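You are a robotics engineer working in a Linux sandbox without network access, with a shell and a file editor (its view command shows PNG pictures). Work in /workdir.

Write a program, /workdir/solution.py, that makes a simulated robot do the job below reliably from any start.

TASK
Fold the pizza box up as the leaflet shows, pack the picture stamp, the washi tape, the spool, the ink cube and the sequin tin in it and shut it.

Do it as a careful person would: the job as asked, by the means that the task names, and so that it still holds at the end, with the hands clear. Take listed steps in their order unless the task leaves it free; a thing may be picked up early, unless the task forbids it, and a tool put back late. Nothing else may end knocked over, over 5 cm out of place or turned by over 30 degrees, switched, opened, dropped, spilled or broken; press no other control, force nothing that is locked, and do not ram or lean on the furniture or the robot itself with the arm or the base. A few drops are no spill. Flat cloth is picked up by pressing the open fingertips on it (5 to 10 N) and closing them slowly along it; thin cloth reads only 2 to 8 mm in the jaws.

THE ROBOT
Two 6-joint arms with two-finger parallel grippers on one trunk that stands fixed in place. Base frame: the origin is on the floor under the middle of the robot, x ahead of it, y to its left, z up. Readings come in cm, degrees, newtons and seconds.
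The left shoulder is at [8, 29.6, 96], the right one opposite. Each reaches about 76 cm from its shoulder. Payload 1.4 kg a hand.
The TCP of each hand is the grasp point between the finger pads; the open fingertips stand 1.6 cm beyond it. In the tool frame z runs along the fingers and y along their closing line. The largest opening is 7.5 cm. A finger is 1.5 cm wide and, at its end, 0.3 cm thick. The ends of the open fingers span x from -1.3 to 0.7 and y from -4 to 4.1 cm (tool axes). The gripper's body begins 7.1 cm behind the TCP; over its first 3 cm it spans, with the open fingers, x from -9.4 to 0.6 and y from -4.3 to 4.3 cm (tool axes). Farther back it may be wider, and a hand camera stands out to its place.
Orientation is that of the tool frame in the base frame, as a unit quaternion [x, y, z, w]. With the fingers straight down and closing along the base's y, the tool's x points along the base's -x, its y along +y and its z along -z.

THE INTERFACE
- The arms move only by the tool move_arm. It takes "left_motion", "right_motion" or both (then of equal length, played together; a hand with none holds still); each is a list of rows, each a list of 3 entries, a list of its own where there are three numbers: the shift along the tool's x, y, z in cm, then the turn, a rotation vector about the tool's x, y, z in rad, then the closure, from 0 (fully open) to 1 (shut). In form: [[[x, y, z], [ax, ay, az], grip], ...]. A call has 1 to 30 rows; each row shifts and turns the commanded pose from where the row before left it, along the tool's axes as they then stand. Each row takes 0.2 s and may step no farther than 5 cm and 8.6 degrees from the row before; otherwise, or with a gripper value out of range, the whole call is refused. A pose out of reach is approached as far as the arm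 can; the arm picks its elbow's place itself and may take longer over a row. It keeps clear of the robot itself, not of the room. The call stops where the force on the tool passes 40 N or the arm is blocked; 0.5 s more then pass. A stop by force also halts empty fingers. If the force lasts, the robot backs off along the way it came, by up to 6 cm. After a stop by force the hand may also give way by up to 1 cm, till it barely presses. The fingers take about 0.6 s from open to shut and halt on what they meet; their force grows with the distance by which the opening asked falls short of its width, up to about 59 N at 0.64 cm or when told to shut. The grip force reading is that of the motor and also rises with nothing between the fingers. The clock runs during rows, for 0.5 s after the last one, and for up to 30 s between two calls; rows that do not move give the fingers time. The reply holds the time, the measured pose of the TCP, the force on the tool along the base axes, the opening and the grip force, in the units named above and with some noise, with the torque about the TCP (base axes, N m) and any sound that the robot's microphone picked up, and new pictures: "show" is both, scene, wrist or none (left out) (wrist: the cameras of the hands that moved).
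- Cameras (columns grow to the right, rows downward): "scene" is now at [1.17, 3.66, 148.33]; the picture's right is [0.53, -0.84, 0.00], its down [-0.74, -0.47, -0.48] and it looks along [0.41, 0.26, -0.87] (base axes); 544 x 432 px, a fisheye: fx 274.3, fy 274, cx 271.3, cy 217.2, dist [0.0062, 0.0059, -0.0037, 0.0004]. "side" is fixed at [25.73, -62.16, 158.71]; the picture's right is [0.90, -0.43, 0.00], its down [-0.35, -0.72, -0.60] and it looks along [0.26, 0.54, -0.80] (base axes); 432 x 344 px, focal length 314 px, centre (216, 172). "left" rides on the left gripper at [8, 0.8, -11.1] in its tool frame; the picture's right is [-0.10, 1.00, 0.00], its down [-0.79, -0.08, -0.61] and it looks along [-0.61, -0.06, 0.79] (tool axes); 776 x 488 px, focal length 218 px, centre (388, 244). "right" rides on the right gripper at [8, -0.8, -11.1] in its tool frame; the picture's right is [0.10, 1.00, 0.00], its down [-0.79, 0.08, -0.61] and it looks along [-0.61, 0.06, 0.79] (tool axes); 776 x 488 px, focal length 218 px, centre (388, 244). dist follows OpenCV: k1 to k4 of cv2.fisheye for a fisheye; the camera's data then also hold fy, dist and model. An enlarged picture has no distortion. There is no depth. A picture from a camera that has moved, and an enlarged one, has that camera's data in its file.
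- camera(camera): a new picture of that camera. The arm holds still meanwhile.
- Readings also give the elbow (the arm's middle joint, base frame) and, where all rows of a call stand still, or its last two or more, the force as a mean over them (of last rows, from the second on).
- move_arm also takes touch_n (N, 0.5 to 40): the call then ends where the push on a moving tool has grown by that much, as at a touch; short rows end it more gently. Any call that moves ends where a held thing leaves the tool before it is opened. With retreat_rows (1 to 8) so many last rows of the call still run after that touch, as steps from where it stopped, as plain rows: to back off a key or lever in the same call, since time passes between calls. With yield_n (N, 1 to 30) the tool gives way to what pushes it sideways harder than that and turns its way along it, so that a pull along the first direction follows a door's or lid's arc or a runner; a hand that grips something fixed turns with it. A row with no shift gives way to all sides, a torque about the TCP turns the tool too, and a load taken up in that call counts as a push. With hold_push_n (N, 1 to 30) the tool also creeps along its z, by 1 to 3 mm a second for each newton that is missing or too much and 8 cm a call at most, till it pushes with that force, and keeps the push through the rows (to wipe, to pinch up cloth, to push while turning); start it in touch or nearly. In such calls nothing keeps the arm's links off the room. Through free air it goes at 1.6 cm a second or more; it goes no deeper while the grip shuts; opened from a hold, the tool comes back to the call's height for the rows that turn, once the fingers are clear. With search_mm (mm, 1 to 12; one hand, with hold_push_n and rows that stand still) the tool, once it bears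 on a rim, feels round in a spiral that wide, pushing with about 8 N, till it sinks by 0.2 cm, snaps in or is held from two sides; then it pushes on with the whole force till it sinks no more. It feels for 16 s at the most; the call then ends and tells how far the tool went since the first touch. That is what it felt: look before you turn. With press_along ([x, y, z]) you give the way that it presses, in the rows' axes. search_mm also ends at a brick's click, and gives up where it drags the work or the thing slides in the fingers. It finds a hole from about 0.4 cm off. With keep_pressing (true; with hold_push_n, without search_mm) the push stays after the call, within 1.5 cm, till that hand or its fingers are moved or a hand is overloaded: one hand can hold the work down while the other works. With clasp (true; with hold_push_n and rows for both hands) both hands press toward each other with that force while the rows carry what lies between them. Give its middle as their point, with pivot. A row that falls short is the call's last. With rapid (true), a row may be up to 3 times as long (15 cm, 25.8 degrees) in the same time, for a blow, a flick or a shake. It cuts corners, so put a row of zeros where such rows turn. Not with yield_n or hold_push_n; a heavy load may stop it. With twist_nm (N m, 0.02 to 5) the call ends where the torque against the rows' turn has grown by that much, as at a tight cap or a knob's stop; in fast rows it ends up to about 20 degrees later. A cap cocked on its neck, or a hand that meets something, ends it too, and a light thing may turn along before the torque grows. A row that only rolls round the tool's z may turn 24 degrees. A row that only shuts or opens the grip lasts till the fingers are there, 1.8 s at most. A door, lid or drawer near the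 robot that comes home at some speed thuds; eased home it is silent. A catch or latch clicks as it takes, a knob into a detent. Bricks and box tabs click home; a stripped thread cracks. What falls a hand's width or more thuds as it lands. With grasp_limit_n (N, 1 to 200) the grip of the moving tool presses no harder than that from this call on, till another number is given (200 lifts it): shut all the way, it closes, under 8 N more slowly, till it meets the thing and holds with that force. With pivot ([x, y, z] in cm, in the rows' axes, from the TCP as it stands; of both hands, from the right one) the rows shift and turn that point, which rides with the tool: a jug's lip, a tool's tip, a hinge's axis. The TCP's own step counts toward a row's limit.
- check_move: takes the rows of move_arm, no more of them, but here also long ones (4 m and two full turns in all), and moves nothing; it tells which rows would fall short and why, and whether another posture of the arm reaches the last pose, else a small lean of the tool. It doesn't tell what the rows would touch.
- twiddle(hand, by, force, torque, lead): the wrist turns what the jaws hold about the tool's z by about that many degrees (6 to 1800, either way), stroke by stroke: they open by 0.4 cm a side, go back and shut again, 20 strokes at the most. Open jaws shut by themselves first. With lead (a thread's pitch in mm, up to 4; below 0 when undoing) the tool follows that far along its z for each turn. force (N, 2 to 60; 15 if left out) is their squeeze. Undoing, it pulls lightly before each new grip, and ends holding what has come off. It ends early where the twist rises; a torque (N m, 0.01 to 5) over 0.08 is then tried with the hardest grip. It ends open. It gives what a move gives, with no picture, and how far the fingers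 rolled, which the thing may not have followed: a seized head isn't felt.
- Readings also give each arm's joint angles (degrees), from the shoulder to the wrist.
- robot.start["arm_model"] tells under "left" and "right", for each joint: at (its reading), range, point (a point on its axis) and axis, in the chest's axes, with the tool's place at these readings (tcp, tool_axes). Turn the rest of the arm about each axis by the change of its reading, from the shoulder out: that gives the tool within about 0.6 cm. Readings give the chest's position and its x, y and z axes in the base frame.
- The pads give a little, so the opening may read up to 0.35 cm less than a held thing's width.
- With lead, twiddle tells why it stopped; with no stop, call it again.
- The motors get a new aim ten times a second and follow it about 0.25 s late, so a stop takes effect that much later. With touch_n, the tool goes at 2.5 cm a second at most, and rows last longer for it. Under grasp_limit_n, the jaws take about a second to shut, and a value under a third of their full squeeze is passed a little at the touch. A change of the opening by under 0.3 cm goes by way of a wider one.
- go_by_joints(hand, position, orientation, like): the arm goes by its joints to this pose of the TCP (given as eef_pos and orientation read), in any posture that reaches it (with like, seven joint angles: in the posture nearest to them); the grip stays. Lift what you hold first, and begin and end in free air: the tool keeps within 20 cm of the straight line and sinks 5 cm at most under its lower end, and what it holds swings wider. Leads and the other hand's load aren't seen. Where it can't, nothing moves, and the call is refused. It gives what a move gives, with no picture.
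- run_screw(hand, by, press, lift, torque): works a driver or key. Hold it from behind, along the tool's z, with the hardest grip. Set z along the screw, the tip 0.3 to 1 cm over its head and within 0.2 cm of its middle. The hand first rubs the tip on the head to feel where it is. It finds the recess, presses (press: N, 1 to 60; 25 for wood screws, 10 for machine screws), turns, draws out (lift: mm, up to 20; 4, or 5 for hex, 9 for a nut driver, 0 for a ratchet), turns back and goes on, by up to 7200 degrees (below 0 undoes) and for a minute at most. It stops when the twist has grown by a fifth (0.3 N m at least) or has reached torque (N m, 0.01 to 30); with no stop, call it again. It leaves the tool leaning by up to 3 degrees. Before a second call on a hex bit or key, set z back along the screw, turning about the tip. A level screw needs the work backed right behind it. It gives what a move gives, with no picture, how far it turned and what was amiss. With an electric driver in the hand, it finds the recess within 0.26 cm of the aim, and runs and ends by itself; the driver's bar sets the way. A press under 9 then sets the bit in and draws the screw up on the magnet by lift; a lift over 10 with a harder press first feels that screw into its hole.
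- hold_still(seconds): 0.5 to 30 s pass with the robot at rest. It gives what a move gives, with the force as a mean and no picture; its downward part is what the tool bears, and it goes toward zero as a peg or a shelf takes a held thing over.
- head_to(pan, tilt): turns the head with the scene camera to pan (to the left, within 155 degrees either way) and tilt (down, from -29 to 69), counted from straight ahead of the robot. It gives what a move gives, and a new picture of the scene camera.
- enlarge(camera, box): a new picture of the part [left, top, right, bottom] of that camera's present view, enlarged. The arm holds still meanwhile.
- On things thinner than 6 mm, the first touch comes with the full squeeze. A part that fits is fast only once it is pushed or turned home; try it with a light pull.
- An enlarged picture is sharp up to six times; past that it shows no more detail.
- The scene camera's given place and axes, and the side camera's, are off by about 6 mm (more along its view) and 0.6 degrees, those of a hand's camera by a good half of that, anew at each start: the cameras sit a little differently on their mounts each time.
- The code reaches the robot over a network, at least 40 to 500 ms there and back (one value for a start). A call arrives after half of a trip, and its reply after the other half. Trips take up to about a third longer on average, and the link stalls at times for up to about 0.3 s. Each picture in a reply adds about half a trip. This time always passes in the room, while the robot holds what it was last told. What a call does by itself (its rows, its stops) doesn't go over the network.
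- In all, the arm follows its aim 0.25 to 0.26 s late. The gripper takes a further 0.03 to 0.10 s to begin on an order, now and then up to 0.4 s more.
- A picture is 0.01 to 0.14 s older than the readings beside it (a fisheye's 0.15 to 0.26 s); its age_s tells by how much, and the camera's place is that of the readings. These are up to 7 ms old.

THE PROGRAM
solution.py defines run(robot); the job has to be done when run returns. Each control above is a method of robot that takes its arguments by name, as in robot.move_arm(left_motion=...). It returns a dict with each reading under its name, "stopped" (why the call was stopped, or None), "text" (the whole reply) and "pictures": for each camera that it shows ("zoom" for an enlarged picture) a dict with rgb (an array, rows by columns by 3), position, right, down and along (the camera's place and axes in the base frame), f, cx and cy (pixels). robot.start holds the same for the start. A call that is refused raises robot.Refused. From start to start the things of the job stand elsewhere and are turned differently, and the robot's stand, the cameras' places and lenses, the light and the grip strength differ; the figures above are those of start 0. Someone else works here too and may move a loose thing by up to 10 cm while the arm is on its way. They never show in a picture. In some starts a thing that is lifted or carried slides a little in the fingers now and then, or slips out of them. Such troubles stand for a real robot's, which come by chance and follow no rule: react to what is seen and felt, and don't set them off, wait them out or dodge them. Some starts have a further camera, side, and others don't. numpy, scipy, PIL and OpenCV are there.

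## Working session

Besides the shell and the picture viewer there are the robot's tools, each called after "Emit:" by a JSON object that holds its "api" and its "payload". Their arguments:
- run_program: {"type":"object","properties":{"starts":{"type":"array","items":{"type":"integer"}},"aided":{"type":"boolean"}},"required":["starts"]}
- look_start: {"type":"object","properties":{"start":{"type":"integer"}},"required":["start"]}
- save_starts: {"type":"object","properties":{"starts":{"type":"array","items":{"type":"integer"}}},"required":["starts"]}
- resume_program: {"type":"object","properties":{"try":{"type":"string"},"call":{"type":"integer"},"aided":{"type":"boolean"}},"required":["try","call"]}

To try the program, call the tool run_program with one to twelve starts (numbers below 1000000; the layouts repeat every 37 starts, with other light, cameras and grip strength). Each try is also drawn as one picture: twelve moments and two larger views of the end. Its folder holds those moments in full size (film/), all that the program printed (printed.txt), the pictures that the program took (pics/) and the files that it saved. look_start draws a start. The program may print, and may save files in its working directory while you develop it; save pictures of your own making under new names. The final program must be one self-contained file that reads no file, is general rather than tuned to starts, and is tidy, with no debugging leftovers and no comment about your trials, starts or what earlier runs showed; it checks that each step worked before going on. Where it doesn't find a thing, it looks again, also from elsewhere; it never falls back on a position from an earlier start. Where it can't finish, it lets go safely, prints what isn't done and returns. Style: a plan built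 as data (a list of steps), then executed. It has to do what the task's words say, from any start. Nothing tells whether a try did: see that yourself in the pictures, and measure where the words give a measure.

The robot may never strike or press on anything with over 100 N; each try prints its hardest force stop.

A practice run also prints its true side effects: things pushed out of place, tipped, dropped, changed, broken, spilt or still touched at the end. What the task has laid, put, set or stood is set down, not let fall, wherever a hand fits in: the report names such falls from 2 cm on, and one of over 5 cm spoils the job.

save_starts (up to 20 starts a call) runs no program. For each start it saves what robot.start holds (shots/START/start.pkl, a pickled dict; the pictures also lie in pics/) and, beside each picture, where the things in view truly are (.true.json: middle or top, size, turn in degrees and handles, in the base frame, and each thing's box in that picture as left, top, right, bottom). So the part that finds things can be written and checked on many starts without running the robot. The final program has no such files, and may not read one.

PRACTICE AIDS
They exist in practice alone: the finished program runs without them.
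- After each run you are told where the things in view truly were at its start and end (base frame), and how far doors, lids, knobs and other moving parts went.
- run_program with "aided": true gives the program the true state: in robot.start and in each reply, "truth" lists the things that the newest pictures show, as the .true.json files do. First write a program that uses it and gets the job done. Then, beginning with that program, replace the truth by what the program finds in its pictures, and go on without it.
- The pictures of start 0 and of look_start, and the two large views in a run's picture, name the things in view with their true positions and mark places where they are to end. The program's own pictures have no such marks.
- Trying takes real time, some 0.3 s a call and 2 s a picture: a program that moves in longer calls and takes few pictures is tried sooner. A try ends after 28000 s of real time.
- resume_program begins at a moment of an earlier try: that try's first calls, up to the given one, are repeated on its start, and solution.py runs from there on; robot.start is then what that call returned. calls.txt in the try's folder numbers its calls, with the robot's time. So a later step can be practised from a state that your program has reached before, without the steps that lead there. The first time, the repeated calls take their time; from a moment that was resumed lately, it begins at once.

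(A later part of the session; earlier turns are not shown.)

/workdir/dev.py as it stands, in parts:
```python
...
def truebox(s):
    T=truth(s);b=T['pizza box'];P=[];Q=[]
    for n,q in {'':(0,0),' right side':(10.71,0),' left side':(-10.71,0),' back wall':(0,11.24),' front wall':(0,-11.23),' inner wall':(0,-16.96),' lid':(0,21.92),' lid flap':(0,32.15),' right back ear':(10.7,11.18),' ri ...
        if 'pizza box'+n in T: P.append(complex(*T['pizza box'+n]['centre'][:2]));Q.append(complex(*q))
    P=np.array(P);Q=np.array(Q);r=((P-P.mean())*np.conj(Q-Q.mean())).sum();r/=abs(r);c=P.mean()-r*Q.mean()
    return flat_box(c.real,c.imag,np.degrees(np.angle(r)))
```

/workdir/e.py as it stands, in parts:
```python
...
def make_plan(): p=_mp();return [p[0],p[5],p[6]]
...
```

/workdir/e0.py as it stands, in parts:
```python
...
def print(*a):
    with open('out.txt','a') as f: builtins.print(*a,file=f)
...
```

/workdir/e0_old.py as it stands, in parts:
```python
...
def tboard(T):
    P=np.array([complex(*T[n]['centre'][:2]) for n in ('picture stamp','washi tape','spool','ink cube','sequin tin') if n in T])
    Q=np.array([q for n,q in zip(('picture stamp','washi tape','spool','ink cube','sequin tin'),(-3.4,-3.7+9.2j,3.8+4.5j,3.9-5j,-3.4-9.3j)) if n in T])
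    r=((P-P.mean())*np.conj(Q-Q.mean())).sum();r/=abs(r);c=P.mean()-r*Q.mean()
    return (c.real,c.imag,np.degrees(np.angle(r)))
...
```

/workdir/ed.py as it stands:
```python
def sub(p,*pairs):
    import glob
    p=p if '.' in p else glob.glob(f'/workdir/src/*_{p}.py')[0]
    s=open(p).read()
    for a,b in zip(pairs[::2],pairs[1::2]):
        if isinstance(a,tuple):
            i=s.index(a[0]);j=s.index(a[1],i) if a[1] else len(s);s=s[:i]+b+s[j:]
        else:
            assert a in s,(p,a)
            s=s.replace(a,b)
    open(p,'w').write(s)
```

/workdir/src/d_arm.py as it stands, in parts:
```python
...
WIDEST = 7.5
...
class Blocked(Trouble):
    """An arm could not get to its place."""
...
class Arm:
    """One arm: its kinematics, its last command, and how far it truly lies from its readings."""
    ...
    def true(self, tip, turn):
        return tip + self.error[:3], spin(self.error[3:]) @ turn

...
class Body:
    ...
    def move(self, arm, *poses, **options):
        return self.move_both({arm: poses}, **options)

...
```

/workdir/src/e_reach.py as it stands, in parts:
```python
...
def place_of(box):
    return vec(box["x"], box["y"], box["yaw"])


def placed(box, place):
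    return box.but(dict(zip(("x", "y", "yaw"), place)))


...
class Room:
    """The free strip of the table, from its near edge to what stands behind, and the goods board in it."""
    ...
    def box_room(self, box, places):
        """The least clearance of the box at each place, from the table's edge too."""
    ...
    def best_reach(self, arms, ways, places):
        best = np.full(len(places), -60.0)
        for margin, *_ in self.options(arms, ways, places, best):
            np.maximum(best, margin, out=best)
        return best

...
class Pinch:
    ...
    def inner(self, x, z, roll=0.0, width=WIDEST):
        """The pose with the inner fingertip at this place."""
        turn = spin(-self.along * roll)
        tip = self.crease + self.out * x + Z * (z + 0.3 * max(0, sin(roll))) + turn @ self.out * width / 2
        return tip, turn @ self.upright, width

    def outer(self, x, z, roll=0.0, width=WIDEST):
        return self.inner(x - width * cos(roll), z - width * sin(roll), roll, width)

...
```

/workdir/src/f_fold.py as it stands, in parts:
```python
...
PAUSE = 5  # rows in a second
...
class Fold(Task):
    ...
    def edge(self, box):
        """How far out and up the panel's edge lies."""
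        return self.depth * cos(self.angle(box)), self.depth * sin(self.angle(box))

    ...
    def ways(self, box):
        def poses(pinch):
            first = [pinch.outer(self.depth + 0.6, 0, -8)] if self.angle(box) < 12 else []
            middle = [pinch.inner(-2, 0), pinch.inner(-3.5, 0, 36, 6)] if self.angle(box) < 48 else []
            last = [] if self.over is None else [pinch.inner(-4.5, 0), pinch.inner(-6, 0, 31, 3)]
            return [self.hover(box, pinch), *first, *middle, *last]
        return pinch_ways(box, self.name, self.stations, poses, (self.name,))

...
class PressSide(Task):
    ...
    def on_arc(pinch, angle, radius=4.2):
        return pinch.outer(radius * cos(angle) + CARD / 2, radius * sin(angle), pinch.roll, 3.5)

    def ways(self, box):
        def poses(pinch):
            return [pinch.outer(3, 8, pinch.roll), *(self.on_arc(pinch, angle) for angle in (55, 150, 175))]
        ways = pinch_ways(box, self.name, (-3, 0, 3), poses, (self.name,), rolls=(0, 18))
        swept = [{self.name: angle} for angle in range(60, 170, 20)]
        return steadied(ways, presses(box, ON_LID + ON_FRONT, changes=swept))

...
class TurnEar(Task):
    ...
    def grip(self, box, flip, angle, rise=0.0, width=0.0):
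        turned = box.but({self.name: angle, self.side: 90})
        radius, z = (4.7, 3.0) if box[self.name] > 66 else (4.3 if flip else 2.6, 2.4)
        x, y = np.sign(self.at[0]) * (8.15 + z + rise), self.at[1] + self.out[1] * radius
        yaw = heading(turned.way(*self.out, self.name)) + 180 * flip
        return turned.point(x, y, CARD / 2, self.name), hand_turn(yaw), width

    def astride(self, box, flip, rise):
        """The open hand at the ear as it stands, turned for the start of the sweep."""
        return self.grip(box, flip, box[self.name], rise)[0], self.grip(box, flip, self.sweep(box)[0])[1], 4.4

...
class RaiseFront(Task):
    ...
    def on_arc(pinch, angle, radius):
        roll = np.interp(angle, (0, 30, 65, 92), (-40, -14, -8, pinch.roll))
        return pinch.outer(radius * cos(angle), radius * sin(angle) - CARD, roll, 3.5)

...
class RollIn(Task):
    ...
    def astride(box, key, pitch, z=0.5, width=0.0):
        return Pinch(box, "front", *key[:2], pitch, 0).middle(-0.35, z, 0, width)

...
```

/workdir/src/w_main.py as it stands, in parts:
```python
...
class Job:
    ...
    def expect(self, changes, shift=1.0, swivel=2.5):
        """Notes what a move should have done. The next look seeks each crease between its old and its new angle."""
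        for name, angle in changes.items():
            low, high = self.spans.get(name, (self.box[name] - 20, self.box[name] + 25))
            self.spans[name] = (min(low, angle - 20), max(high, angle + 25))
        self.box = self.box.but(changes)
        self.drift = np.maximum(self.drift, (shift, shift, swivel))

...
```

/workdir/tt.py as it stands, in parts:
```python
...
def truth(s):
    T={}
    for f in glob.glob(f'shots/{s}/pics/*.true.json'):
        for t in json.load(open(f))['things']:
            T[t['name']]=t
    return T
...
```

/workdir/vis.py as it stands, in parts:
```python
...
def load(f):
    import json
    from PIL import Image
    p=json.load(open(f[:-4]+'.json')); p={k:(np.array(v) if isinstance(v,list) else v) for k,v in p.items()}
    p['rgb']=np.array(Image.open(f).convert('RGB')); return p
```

```bash
cd /workdir && cat > p.py <<'EOF'
from ed import sub
sub('reach', ('HAND_BALLS = ', '# One way to do'), '''HAND_BALLS = np.array([(8, 0, -13.5, 3.8), (-4.6, 0, -18, 7.6), (-6, 0, -25, 7), (0, 0, -2.5, 3.8), (-3, 0, -7, 4.6),
                       *((x, y, -10.2, 3.7) for x in (-7, -1.8) for y in (-2, 2))])

''', 'HAND_BALLS[2:, :3]', 'HAND_BALLS[:3, :3]', 'HAND_BALLS[2:, 3]', 'HAND_BALLS[:3, 3]',
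'rest.poses[1]) > 0.5]', 'rest.poses[1]) > 1]')
sub('arm', '''                self.stops += 1
''', '''                self.stops += 1
                if "other arm" in (self.reply["stopped"] or ""):
                    raise Blocked("the arms are in each other's way")
''')
sub('fold', '''        move(arm, self.astride(box, flip, 5), self.astride(box, flip, 0), self.grip(box, flip, start, 0, 4),
             self.grip(box, flip, start), grasp_limit_n=200)
        angles = [*np.arange(start, over, 8), *[over] * 4 * PAUSE, *np.linspace(over, rest, 9)]
        move(arm, *(self.grip(box, flip, angle) for angle in angles), swing=8.4)
        move(arm, *(self.grip(box, flip, rest, *how) for how in ((0, 0), (0, 2.5), (5, 2.5))))
''', '''        angles = [*np.arange(start, over, 8), *[over] * 4 * PAUSE, *np.linspace(over, rest, 9)]
        if (move(arm, self.astride(box, flip, 5), self.astride(box, flip, 0), self.grip(box, flip, start, 0, 4),
                 self.grip(box, flip, start), pace=1.5, grasp_limit_n=200)
                and move(arm, *(self.grip(box, flip, angle) for angle in angles), swing=8.4)):
            move(arm, *(self.grip(box, flip, rest, *how) for how in ((0, 0), (0, 2.5), (5, 2.5))))
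        else:
            job.body.back_off(arm, 3.5)
''', '''            self.body.move(arm, (*arm.true(arm.tip + Z, arm.turn), WIDEST))
''', '''            self.body.back_off(arm, WIDEST, 1)
''', '''        body.move(arm, (beside[0] + 3 * Z, *beside[1:]), beside, grasp_limit_n=200)
        body.move(arm, *(self.on_arc(pinch, angle) for angle in np.linspace(start, 125, 7)), pace=0.8)
''', '''        if not (body.move(arm, (beside[0] + 3 * Z, *beside[1:]), beside, pace=1.5, grasp_limit_n=200)
                and body.move(arm, *(self.on_arc(pinch, angle) for angle in np.linspace(start, 125, 7)), pace=0.8)):
            body.back_off(arm, 3.5)
            return job.expect({self.name: job.box[self.name]})
''')
sub('arm', '''    def wait(self''', '''    def back_off(self, arm, width, height=5):
        """Opens the jaws where the hand has been stopped, and lifts it."""
        tip, turn = arm.true(arm.tip, arm.turn)
        self.move(arm, *[(tip + 0.4 * Z, turn, width)] * 3, (tip + height * Z, turn, width), pace=1)

    def wait(self''')
EOF
python3 p.py
cat > t16.py <<'EOF'
from t7 import *
NEAR=[33,33,28,18,28,38,23,33,23,33,33,18,28,28,23,28,33,33,28,28,18,23,28,33,23,33,28,23,18,28,23,23,23,23,18,18,28]
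for s in map(int,sys.argv[1:]):
    room=Room(NEAR[s]+.5,NEAR[s]+35.5,tboard(truth(s)))
    for t in make_plan()[0][1]:
        st=pickle.load(open(f'shots/{s}/start.pkl','rb'));arms=[Arm(a,st) for a in('left','right')];box=truebox(s)
        o=placed(box,(0,0,0));here=place_of(box)
        moves=np.array(list(product(range(-22,23,1),range(-36,37,2),[0])),float)
        P=here+moves[room.box_room(o,here+moves)>1.5];m=room.best_reach(arms,t.ways(o),P)
        print(s,t.name,here.round(),room.box_room(o,here[None]).round(1),room.best_reach(arms,t.ways(o),here[None]).round(1),len(P),P.min(0).round(),P.max(0).round(),m.max().round(1),P[m.argmax()].round(),(m>3).sum())
EOF
python3 t16.py 10 17 23 5 9 16 0 7
```

```text
10 right side [ 51. -29. 172.] [3.] [-60.] 48 [ 41. -31. 172.] [ 52. -25. 172.] -1.1 [ 49. -25. 172.] 0
10 left side [ 51. -29. 172.] [3.] [-60.] 48 [ 41. -31. 172.] [ 52. -25. 172.] 17.1 [ 41. -25. 172.] 22
17 right side [ 53. -22. 177.] [1.7] [-60.] 91 [ 41. -30. 177.] [ 53. -18. 177.] -4.5 [ 49. -18. 177.] 0
17 left side [ 53. -22. 177.] [1.7] [-60.] 91 [ 41. -30. 177.] [ 53. -18. 177.] 17.8 [ 41. -20. 177.] 34
23 right side [ 46. -16. -15.] [0.9] [17.1] 124 [ 40. -44. -15.] [ 48. -18. -15.] 20.9 [ 40. -20. -15.] 84
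23 left side [ 46. -16. -15.] [0.9] [-8.5] 124 [ 40. -44. -15.] [ 48. -18. -15.] 1.0 [ 48. -30. -15.] 0
5 right side [ 55. -31. 144.] [0.1] [0.9] 75 [ 49. -33. 144.] [ 53.  -3. 144.] 19.6 [ 53. -17. 144.] 59
5 left side [ 55. -31. 144.] [0.1] [-60.] 75 [ 49. -33. 144.] [ 53.  -3. 144.] 35.0 [ 49.  -3. 144.] 67
9 right side [ 45. -19. 172.] [4.1] [-8.6] 96 [ 41. -31. 172.] [ 52. -15. 172.] 0.7 [ 49. -17. 172.] 0
9 left side [ 45. -19. 172.] [4.1] [16.1] 96 [ 41. -31. 172.] [ 52. -15. 172.] 19.3 [ 41. -17. 172.] 46
16 right side [ 47. -21. 171.] [4.2] [-6.8] 76 [ 42. -31. 171.] [ 52. -17. 171.] 0.9 [ 49. -23. 171.] 0
16 left side [ 47. -21. 171.] [4.2] [4.8] 76 [ 42. -31. 171.] [ 52. -17. 171.] 18.5 [ 42. -19. 171.] 37
0 right side [ 51. -14. 153.] [0.3] [23.7] 65 [ 43. -32. 153.] [ 49. -14. 153.] 21.7 [ 49. -20. 153.] 29
0 left side [ 51. -14. 153.] [0.3] [16.9] 65 [ 43. -32. 153.] [ 49. -14. 153.] 28.3 [ 43. -16. 153.] 64
7 right side [ 51.  -9. 159.] [1.] [16.9] 99 [ 43. -31. 159.] [ 50.  -7. 159.] 15.6 [ 50. -17. 159.] 35
7 left side [ 51.  -9. 159.] [1.] [-2.5] 99 [ 43. -31. 159.] [ 50.  -7. 159.] 28.4 [ 43.  -9. 159.] 91
```

```bash
cd /workdir && cat > p.py <<'EOF'
from ed import sub
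sub('reach', '''            on_table = points[..., 0] - self.near + np.select([height < 1, height < 3.2], [-1.8, 3.5], np.inf)
''', '''            from_edge = points[..., 0] - self.near
            on_table = np.select([height < 0.1, height < 1], [abs(from_edge + 0.4) - 1.4, from_edge - 1.8], np.inf)
''', '''        """For each place of the box, the margin in degrees with which the arm can take all the poses."""
''', '''        """For each place of the box, the margin in degrees with which the arm can take all the poses.

        A fingertip on the card needs the table under it; one beside the card only has to miss the table's edge.
        """
''', 'good = margin > -5', 'good = margin > -self.slack', '''        return margin

    def options''', '''        return margin + self.slack

    def options''', 'self.goods_height, self.barred = 4, set()', 'self.goods_height, self.barred, self.slack = 4, set(), 0')
sub('fold', 'pinch.outer(self.depth + 0.6, 0, -8)]', 'pinch.outer(self.depth + 0.6, -0.6, -8)]', '[pinch.inner(-2, 0), pinch.inner(-3.5', '[pinch.inner(-2, 0, 7), pinch.inner(-3.5',
'[pinch.inner(-4.5, 0), ', '[pinch.inner(-4.5, 0, 7), ')
EOF
python3 p.py; python3 t16.py 10 17 23; grep -A60 'done: stand the flap' runs/096_start16/out.txt | cut -c1-100 | head -40; grep -A70 'done: stand the flap' runs/096_start35/out.txt | cut -c1-130 | tail -n +10 | head -50; cat runs/096_start17/out.txt | cut -c1-80
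```

```text
10 right side [ 51. -29. 172.] [3.] [-60.] 48 [ 41. -31. 172.] [ 52. -25. 172.] 8.5 [ 44. -25. 172.] 16
10 left side [ 51. -29. 172.] [3.] [-60.] 48 [ 41. -31. 172.] [ 52. -25. 172.] 18.0 [ 41. -25. 172.] 22
17 right side [ 53. -22. 177.] [1.7] [-60.] 91 [ 41. -30. 177.] [ 53. -18. 177.] 9.3 [ 43. -18. 177.] 28
17 left side [ 53. -22. 177.] [1.7] [-60.] 91 [ 41. -30. 177.] [ 53. -18. 177.] 17.8 [ 41. -20. 177.] 34
23 right side [ 46. -16. -15.] [0.9] [17.5] 124 [ 40. -44. -15.] [ 48. -18. -15.] 20.9 [ 40. -20. -15.] 85
23 left side [ 46. -16. -15.] [0.9] [-0.2] 124 [ 40. -44. -15.] [ 48. -18. -15.] 14.8 [ 42. -18. -15.] 67
done: stand the flap up
 spot 699 ink cube [59.8 22.  74.8] [1.8 1.7]
 spot 701 ink cube [59.8 22.2 74.8] [1.8 1.9]
 L93 c706/593 t1674 l m0.8 Rfear 83!=90
 L94 c711/597 t1686 l m0.9 x 40 Rfear 83!=90
 spot 712 ink cube [40.7 -5.5 74.3] [ 0.5 -0.1]
 spot 714 spool [57.2 11.9 74.8] [1.6 0.9]
 spot 719 spool None None
 spot 721 spool None None
 spot 723 spool None None
 spot 726 spool None None
 spot 728 spool None None
 spot 730 spool None None
 spot 732 spool [57.9  7.7 74.8] [2.7 2.3]
 spot 734 spool None None
 spot 737 spool [57.9  7.7 74.8] [2.7 2.3]
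 spot 739 spool None None
 spot 742 spool None None
 spot 744 spool None None
 spot 746 spool None None
 spot 748 spool [58.   7.7 74.8] [2.8 2.3]
 spot 750 spool None None
 spot 753 spool None None
 spot 755 spool None None
 spot 757 spool None None
 spot 759 spool [58.   7.7 74.8] [2.8 2.3]
 spot 761 spool None None
 spot 764 spool None None
 spot 766 spool [58.   7.7 74.8] [2.8 2.3]
 spot 768 spool None None
 spot 771 spool None None
 spot 773 spool None None
 spot 775 spool None None
 spot 777 spool [58.   7.7 74.8] [2.8 2.3]
 spot 779 spool None None
 spot 781 spool None None
 spot 783 spool None None
 spot 786 spool [57.9  7.7 74.8] [2.7 2.3]
 spot 788 spool None None
 spot 791 spool [57.9  7.7 74.8] [2.7 2.3]
 L98 c719/598 t1500 r m1.0 top 89!=81 inner 91!=98
 spot 720 ink cube [28.2 -2.3 74.3] [0.1 0.1]
 spot 722 washi tape [53.4 11.  74.8] [0.1 0.8]
 spot 724 washi tape [53.4 10.9 74.8] [0.1 0.7]
 spot 727 washi tape [53.6 11.1 74.8] [0.3 0.9]
 L99 c732/606 t1529 l m1.0 top 89!=81 inner 91!=98
 L100 c737/610 t1539 l m0.9 top 88!=81 inner 91!=98
 spot 738 washi tape [ 28.7 -11.8  74.3] [0.2 0.1]
 spot 741 sequin tin [35.4 12.9 74. ] [0.7 1.5]
 spot 743 sequin tin [34.9 12.6 74. ] [0.2 1.2]
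 L101 c748/617 t1566 r m0.9 top 88!=81 inner 91!=98
  !! 619 None ['right hand out of reach, approached as far as the arm can: row 6 (row 6: the arm']
  !! 620 None ['right hand out of reach, approached as far as the arm can: row 1 (row 1: the arm']
 L102 c753/621 t1574 r m1.0 Lwing 80 top 88!=81 inner 91!=98
 spot 754 sequin tin [23.7 -5.2 74.3] [ 0.1 -0.2]
 spot 756 sequin tin [23.7 -5.3 74.3] [ 0.1 -0.3]
  !! 623 None ['right hand out of reach, approached as far as the arm can: row 6 (row 6: the arm']
  !! 624 None ['right hand out of reach, approached as far as the arm can: row 1 (row 1: the arm']
 L103 c760/625 t1586 r m1.0 top 88!=81 inner 91!=98
 spot 761 sequin tin [23.7 -5.1 74.3] [ 0.1 -0.1]
 spot 763 sequin tin [23.5 -5.3 74.3] [-0.1 -0.3]
  !! 627 None ['right hand out of reach, approached as far as the arm can: row 6 (row 6: the arm']
  !! 628 None ['right hand out of reach, approached as far as the arm can: row 1 (row 1: the arm']
 L104 c767/629 t1598 r m1.0 Lwing 77 top 88!=81 inner 92!=98
 spot 768 sequin tin [23.7 -5.1 74.3] [ 0.1 -0.1]
 spot 770 sequin tin [23.5 -5.5 74.3] [-0.1 -0.5]
  !! 631 None ['right hand out of reach, approached as far as the arm can: row 7 (row 7: the arm']
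  !! 632 None ['right hand out of reach, approached as far as the arm can: row 1 (row 1: the arm']
 L105 c774/633 t1613 r m1.0 back 0 top 87!=81 inner 92!=98
 spot 775 sequin tin [23.7 -5.  74.3] [ 0.1 -0. ]
 spot 777 sequin tin [23.5 -5.4 74.3] [-0.1 -0.4]
  !! 635 None ['right hand out of reach, approached as far as the arm can: row 8 (row 8: the arm']
  !! 636 None ['right hand out of reach, approached as far as the arm can: row 1 (row 1: the arm']
 L106 c781/637 t1628 r m1.0 top 87!=81 inner 92!=98
 spot 782 sequin tin [23.7 -5.  74.3] [0.1 0. ]
 spot 784 sequin tin [23.6 -5.4 74.3] [-0.  -0.4]
  !! 639 None ['right hand out of reach, approached as far as the arm can: row 8 (row 8: the arm']
  !! 640 None ['right hand out of reach, approached as far as the arm can: row 1 (row 1: the arm']
 L107 c788/641 t1643 r m1.0 top 87!=81 inner 92!=98
 spot 789 sequin tin [23.6 -5.  74.3] [0. 0.]
 spot 791 sequin tin [23.6 -5.5 74.3] [ 0.  -0.5]
  !! 643 None ['right hand out of reach, approached as far as the arm can: row 8 (row 8: the arm']
  !! 644 None ['right hand out of reach, approached as far as the arm can: row 1 (row 1: the arm']
 L108 c795/645 t1657 r m0.9 inner 92!=98
 spot 796 sequin tin [23.7 -5.1 74.3] [ 0.1 -0.1]
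stopped, as the sequin tin did not come right in 7 attempts; not done: pack the goods, raise the back wall, shut the lid, press th
 L0 c10/5 t14 r m0.9 x 53 y -22 yaw 178
 spot 21 ink cube [44.5 21.8 74.8] [-0.7  0.3]
 spot 23 spool [48.1 12.9 74.8] [-0.5  0.4]
 spot 25 washi tape [56.5 11.  74.8] [-0.6  0.3]
 spot 27 sequin tin None None
 spot 29 sequin tin None None
 spot 31 sequin tin None None
 spot 33 sequin tin None None
 spot 35 sequin tin None None
stopped, as the sequin tin is not to be seen; not done: stand the sides up, crea
```

```bash
cd /workdir && wc -l src/*.py && cat e.py | head -40 && cat src/w_main.py
```

```text
    84 src/a_geom.py
   130 src/b_model.py
   178 src/c_fit.py
   244 src/d_arm.py
   277 src/e_reach.py
   482 src/f_fold.py
   127 src/g_find.py
   156 src/g_pack.py
   209 src/h_lid.py
   278 src/w_main.py
    23 src/x_dbg.py
  2188 total
_fa=Fold.attempt
def fa(s,job,arm,key):
    n=len(LOG);_fa(s,job,arm,key);print('V',s.name,0,0,arm.name,n,len(LOG))
Fold.attempt=fa
_mp=make_plan
def make_plan(): p=_mp();return [p[0],p[5],p[6]]
def main(robot): _run(robot)
# The job.

FINGERTIPS = [300, 165, 476, 275]
PARKED = {name: (vec(32, 42 * s, 97), hand_turn(20 * s, 20, 20 * s), WIDEST) for name, s in (("left", 1), ("right", -1))}


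class Job:
    """What is known of the table, the box and the goods, and the work on them."""

    def __init__(self, robot):
        self.robot, self.body = robot, Body(robot)
        self.box = self.room = self.resting = self.taken = None
        self.drift, self.spans = (2, 2, 4), {}
        self.parked = set()
        self.goods, self.packed = {}, {}

    def overview(self, pan=0):
        self.let_go()
        return self.robot.head_to(pan=pan, tilt=62)["pictures"]["scene"]

    def close_up(self, point):
        scene = self.overview()
        u, v = np.clip(project(scene, point), 85, np.array(scene["rgb"].shape[1::-1]) - 85).astype(int).tolist()
        return self.robot.enlarge(camera="scene", box=[u - 80, v - 80, u + 80, v + 80])["pictures"]["zoom"]

    def picture(self, arm):
        return shifted(arm.view(self.robot.camera(camera=arm.name)["pictures"][arm.name]), arm.tip, arm.error)

    def in_box(self, point):
        return abs(self.box.local(point)[:2]).max() < 8

    def ground(self, point):
        return TABLE + CARD if self.in_box(point) else BOARD_TOP if self.room.off_board(point) < 0.3 else TABLE

    def survey(self):
        """Finds the blank and the table's edges from above, and then lets each hand find its own errors."""
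        found = next(filter(None, (find_layout(self.overview(pan)) for pan in (0, -20, 20))), None)
        if not found:
            raise Trouble("the flat box or the goods board is not to be seen")
        self.box, self.room = found
        for arm in sorted(self.body.arms, key=lambda arm: np.linalg.norm(arm.pivots[0] - self.box.point(0, 4))):
            self.park(self.other(arm))
            pics = []
            for aside in (20, 0, -20, 45, -45):
                self.go(arm, arm.pointing(self.box.point(0, 4), aside))
                pics.append(self.robot.enlarge(camera=arm.name, box=FINGERTIPS)["pictures"]["zoom"])
                arm.mount = find_mount(arm, pics) if len(pics) > 2 else None
                if arm.mount is not None:
                    break
            else:
                raise Trouble(f"the {arm.name} camera does not show the fingertips")
            self.look(arm)

    def expect(self, changes, shift=1.0, swivel=2.5):
        """Notes what a move should have done. The next look seeks each crease between its old and its new angle."""
        for name, angle in changes.items():
            low, high = self.spans.get(name, (self.box[name] - 20, self.box[name] + 25))
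            self.spans[name] = (min(low, angle - 20), max(high, angle + 25))
        self.box = self.box.but(changes)
        self.drift = np.maximum(self.drift, (shift, shift, swivel))

    def glance(self, arm):
        """Fits the box to a new picture of a hand's camera: the box, the hand's error and how well they match."""
        pic = arm.view(self.robot.camera(camera=arm.name)["pictures"][arm.name])
        loose = {**dict(zip(("x", "y", "yaw"), self.drift)), **{name: 15 if name in self.spans else 1.5 for name in CREASES}}
        if arm.errors:
            error, doubt = (arm.error + np.median(arm.errors[-20:], 0)) / 2, (0.2, 0.2, 0.2, 0.7, 0.7, 0.35)
        else:
            error, doubt = arm.error, (0.7, 0.7, 0.6, 3, 3, 2)
        fit = Fit(Sight(pic, self.box, self.room), self.box, arm.tip, error, doubt, loose)
        found = fit.solve(self.spans)
        if found[2].get("all", 0) < 0.65:
            fit.roam(5, 15)
            found = max(found, fit.solve(self.spans), key=lambda option: option[2].get("all", 0) + 0.05 * (option is found))
        return found

    def look(self, arm, views=(None, 0, 45, -45)):
        """Measures the box with a hand's camera; from farther off and from other sides if it does not show well."""
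        back = None
        for aside in views:
            if aside is not None:
                back = back or (*arm.true(*arm.command[:2]), arm.command[2])
                self.park(self.other(arm))
                doubted = np.mean([MIDDLES[NAMES.index(name)] for name in self.spans or ["floor"]], 0)
                self.go(arm, (*arm.pointing(self.box.point(*0.7 * doubted[:2]), aside)[:2], back[2]))
            box, error, match = self.glance(arm)
            if match.get("all", 0) > 0.55:
                break
            if len(views) == 1:
                return False
        else:
            raise Trouble("the box does not look as it should")
        self.box, arm.error = box, error
        arm.errors.append(error)
        self.drift = (0.2, 0.2, 0.4)
        self.spans = {name: span for name, span in self.spans.items() if match.get(name, 0) < 0.5}
        if back:
            self.go(arm, back)
        return True

    def in_room(self, pose):
        """Where a pose given for a box at the origin lies now."""
        spins, tips = spread(place_of(self.box)[None], pose[0][None])
        return tips[0, 0], spins[0] @ pose[1], pose[2]

    def other(self, arm):
        return self.body.arms[arm is self.body.left]

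    def go(self, arm, pose):
        """Brings an arm to a pose, over everything that stands on the table."""
        self.unsteady(arm)
        self.parked.discard(arm)
        height = max(TABLE + 7, self.box.carry(MARK_AT, MARK_PANEL)[:, 2].max() + 2 if self.box else 0)
        tip, turn = arm.true(arm.tip, arm.turn)
        if np.linalg.norm((pose[0] - tip)[:2]) < 4 and np.linalg.norm(unspin(turn.T @ pose[1])) < 8:
            height = pose[0][2]
        if not (self.body.travel(arm, pose, height) or self.body.travel(arm, pose, height)):
            raise Blocked(f"the {arm.name} arm could not get to its place")

    def park(self, arm):
        if arm not in self.parked:
            self.go(arm, PARKED[arm.name])
            self.parked.add(arm)

    def steady(self, arm, rest):
        """Has an arm press the box to the table, or keep out of the way if there is no rest for it."""
        if rest is None:
            self.park(arm)
        elif not self.resting or self.resting[:2] != (arm, rest.key):
            worker = self.other(arm)
            if hand_gap([self.in_room(pose) for pose in rest.poses], (worker.tip, worker.turn, 0)) < 8:
                self.park(worker)
            self.go(arm, self.in_room(rest.poses[0]))
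            self.look(arm)
            tip, turn, width = self.in_room(rest.poses[1])
            if rest.key[0] == "press":
                self.body.move(arm, (tip + 0.7 * Z, turn, width), (tip + 0.15 * Z, turn, width),
                               *(arm.pressing((tip, turn, width), -force * Z) for force in (5, 10)), pace=1.5)
                self.body.hold_down(arm, 12)
            else:
                self.body.move(arm, self.in_room(rest.poses[0]), (tip, turn, width), *[(tip, turn, 0)] * 4, pace=1.5,
                               grasp_limit_n=200)
            self.resting = (arm, rest.key, (tip, turn, width))

    def unsteady(self, arm, height=4.3):
        """Takes an arm off the box, if it steadies it."""
        if self.resting and self.resting[0] is arm:
            _, key, (tip, turn, width) = self.resting
            self.resting = None
            if key[0] == "press":
                self.body.move(arm, (tip + 0.7 * Z, turn, width), pace=1)
            else:
                self.body.move(arm, *[(tip, turn, width)] * 3, (tip + height * Z, turn, width), pace=1)

    def let_go(self):
        for arm in self.body.arms:
            self.park(arm)

    def shift_box(self, arm, way, goal):
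        self.park(self.other(arm))
        self.go(arm, self.in_room(way.poses[0]))
        self.look(arm)
        move, start = self.body.move, place_of(self.box)
        over, on = map(self.in_room, way.poses)
        if way.key[0] == "press":
            step = (goal - start) * (1, 1, 0)
            goal = start + step
            pushed = [arm.pressing((on[0] + share * (step + 1.6 * unit(step)), *on[1:]), -Z * 11)
                      for share in (0, 0, 0.25, 0.5, 0.75, 1, 1)]
            move(arm, over, (on[0] + 0.5 * Z, *on[1:]))
            move(arm, *pushed, (on[0] + step + 0.5 * Z, *on[1:]), pace=1.0)
            self.box = placed(self.box, goal)
        else:
            move(arm, over, on, (*on[:2], 0), grasp_limit_n=200)
            path = []
            for share in np.linspace(0, 1, 7):
                self.box = placed(self.box, start + share * wrap(goal - start))
                path.append((*self.in_room(way.poses[1])[:2], 0))
            move(arm, *path, pace=1.5, swing=5)
            move(arm, *[self.in_room(way.poses[1])] * 2)
        move(arm, self.in_room(way.poses[0]))
        self.expect({}, 1.5, 4)

    def ready(self, tasks, later):
        """One of the tasks with an arm, a way and a rest for it, after moving the box if none can be reached."""
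        arms = self.body.arms
        for moves_left in range(4, -1, -1):
            origin, here = placed(self.box, (0, 0, 0)), place_of(self.box)
            wanted, needed = [task.ways(origin) for task in tasks], tasks[0].next_ways(origin)
            choices = ((task, self.room.choose(arms, ways, here, self.resting)) for task, ways in zip(tasks, wanted))
            choice = next(((task, *choice) for task, choice in choices if choice), None)
            if choice and (not needed or self.room.choose(arms, needed, here)):
                return choice
            coming = [task.ways(origin) for task in later]
            found = moves_left and (self.room.better_place(arms, self.box, wanted, needed, coming)
                                    or needed and not choice
                                    and self.room.better_place(arms, self.box, wanted, None, coming))
            if found:
                self.shift_box(*found)
            elif choice:
                return choice
            else:
                break
        raise Trouble(f"the {tasks[0].name} cannot be reached")

    def work(self, tasks, later):
        """Does the tasks of one step in whichever order suits. A way that turns out to be blocked is given up."""
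        tasks = list(tasks)
        while tasks:
            task, arm, way, rest = self.ready(tasks, later)
            others = [other for other in tasks if other is not task]
            try:
                self.finish(task, arm, way, rest, others or later)
                tasks, self.room.barred = others, set()
            except Blocked:
                if len(self.room.barred) > 8:
                    raise
                self.room.barred.add(self.taken)
                self.let_go()
                self.expect({})

    def take(self, task, arm, way, rest):
        self.taken = arm, way.key, rest and rest.key
        task.approach(self, arm, way, rest)

    def finish(self, task, arm, way, rest, later):
        """Attempts a task until it is seen to be done."""
        self.take(task, arm, way, rest)
        for _ in range(task.attempts):
            if task.done(self):
                return
            _, arm, way, rest = self.ready([task], later)
            if (arm, way.key, rest and rest.key) != self.taken or self.far_from(arm, way) or rest and not self.resting:
                self.take(task, arm, way, rest)
            stops = self.body.stops
            task.attempt(self, arm, way.key)
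            if self.body.stops > stops:
                self.unsteady(self.other(arm))
            task.check(self, arm, way)
        if not task.done(self):
            raise Trouble(f"the {task.name} did not come right in {task.attempts} attempts")

    def far_from(self, arm, way):
        return np.linalg.norm(self.in_room(way.poses[0])[0] - arm.tip) > 4


def make_plan():
    """The steps in the leaflet's order: what each is called, and its tasks."""
    return [
        ("stand the sides up", [Fold(f"{hand} side", 5.13, 62, 140) for hand in ("right", "left")]),
        ("crease the sides", [PressSide(f"{hand} side") for hand in ("right", "left")]),
        ("turn the ears in", [TurnEar(f"{hand} {end} ear", *angles)
                              for end, *angles in (("back", 85, 163), ("front", 82, 157)) for hand in ("right", "left")]),
        ("raise the front wall", [RaiseFront()]),
        ("roll the inner wall into its slots", [RollIn()]),
        ("stand the wings up", [Fold(f"{hand} wing", 4.28, 87, 163, (-2, 0, 2)) for hand in ("right", "left")]),
        ("stand the flap up", [Fold("flap", 4.18, 51, 83, (-3, 0, 3), 3)]),
        ("pack the goods", [Pack(good) for good in GOODS]),
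        ("raise the back wall", [LiftLid()]),
        ("shut the lid", [ShutLid()]),
        ("press the tabs home", [PressRidge()]),
    ]


def run(robot):
    job, plan = Job(robot), make_plan()
    finished = 0
    try:
        job.survey()
        for task in (task for _, tasks in plan for task in tasks):
            task.prepare(job)
        for title, tasks in plan:
            job.work(tasks, [task for _, later in plan[finished + 1:finished + 2] for task in later])
            finished += 1
            print("done:", title)
    except (Trouble, robot.Refused) as trouble:
        print(f"stopped, as {trouble}; not done:", ", ".join(title for title, _ in plan[finished:]))
    job.let_go()
```

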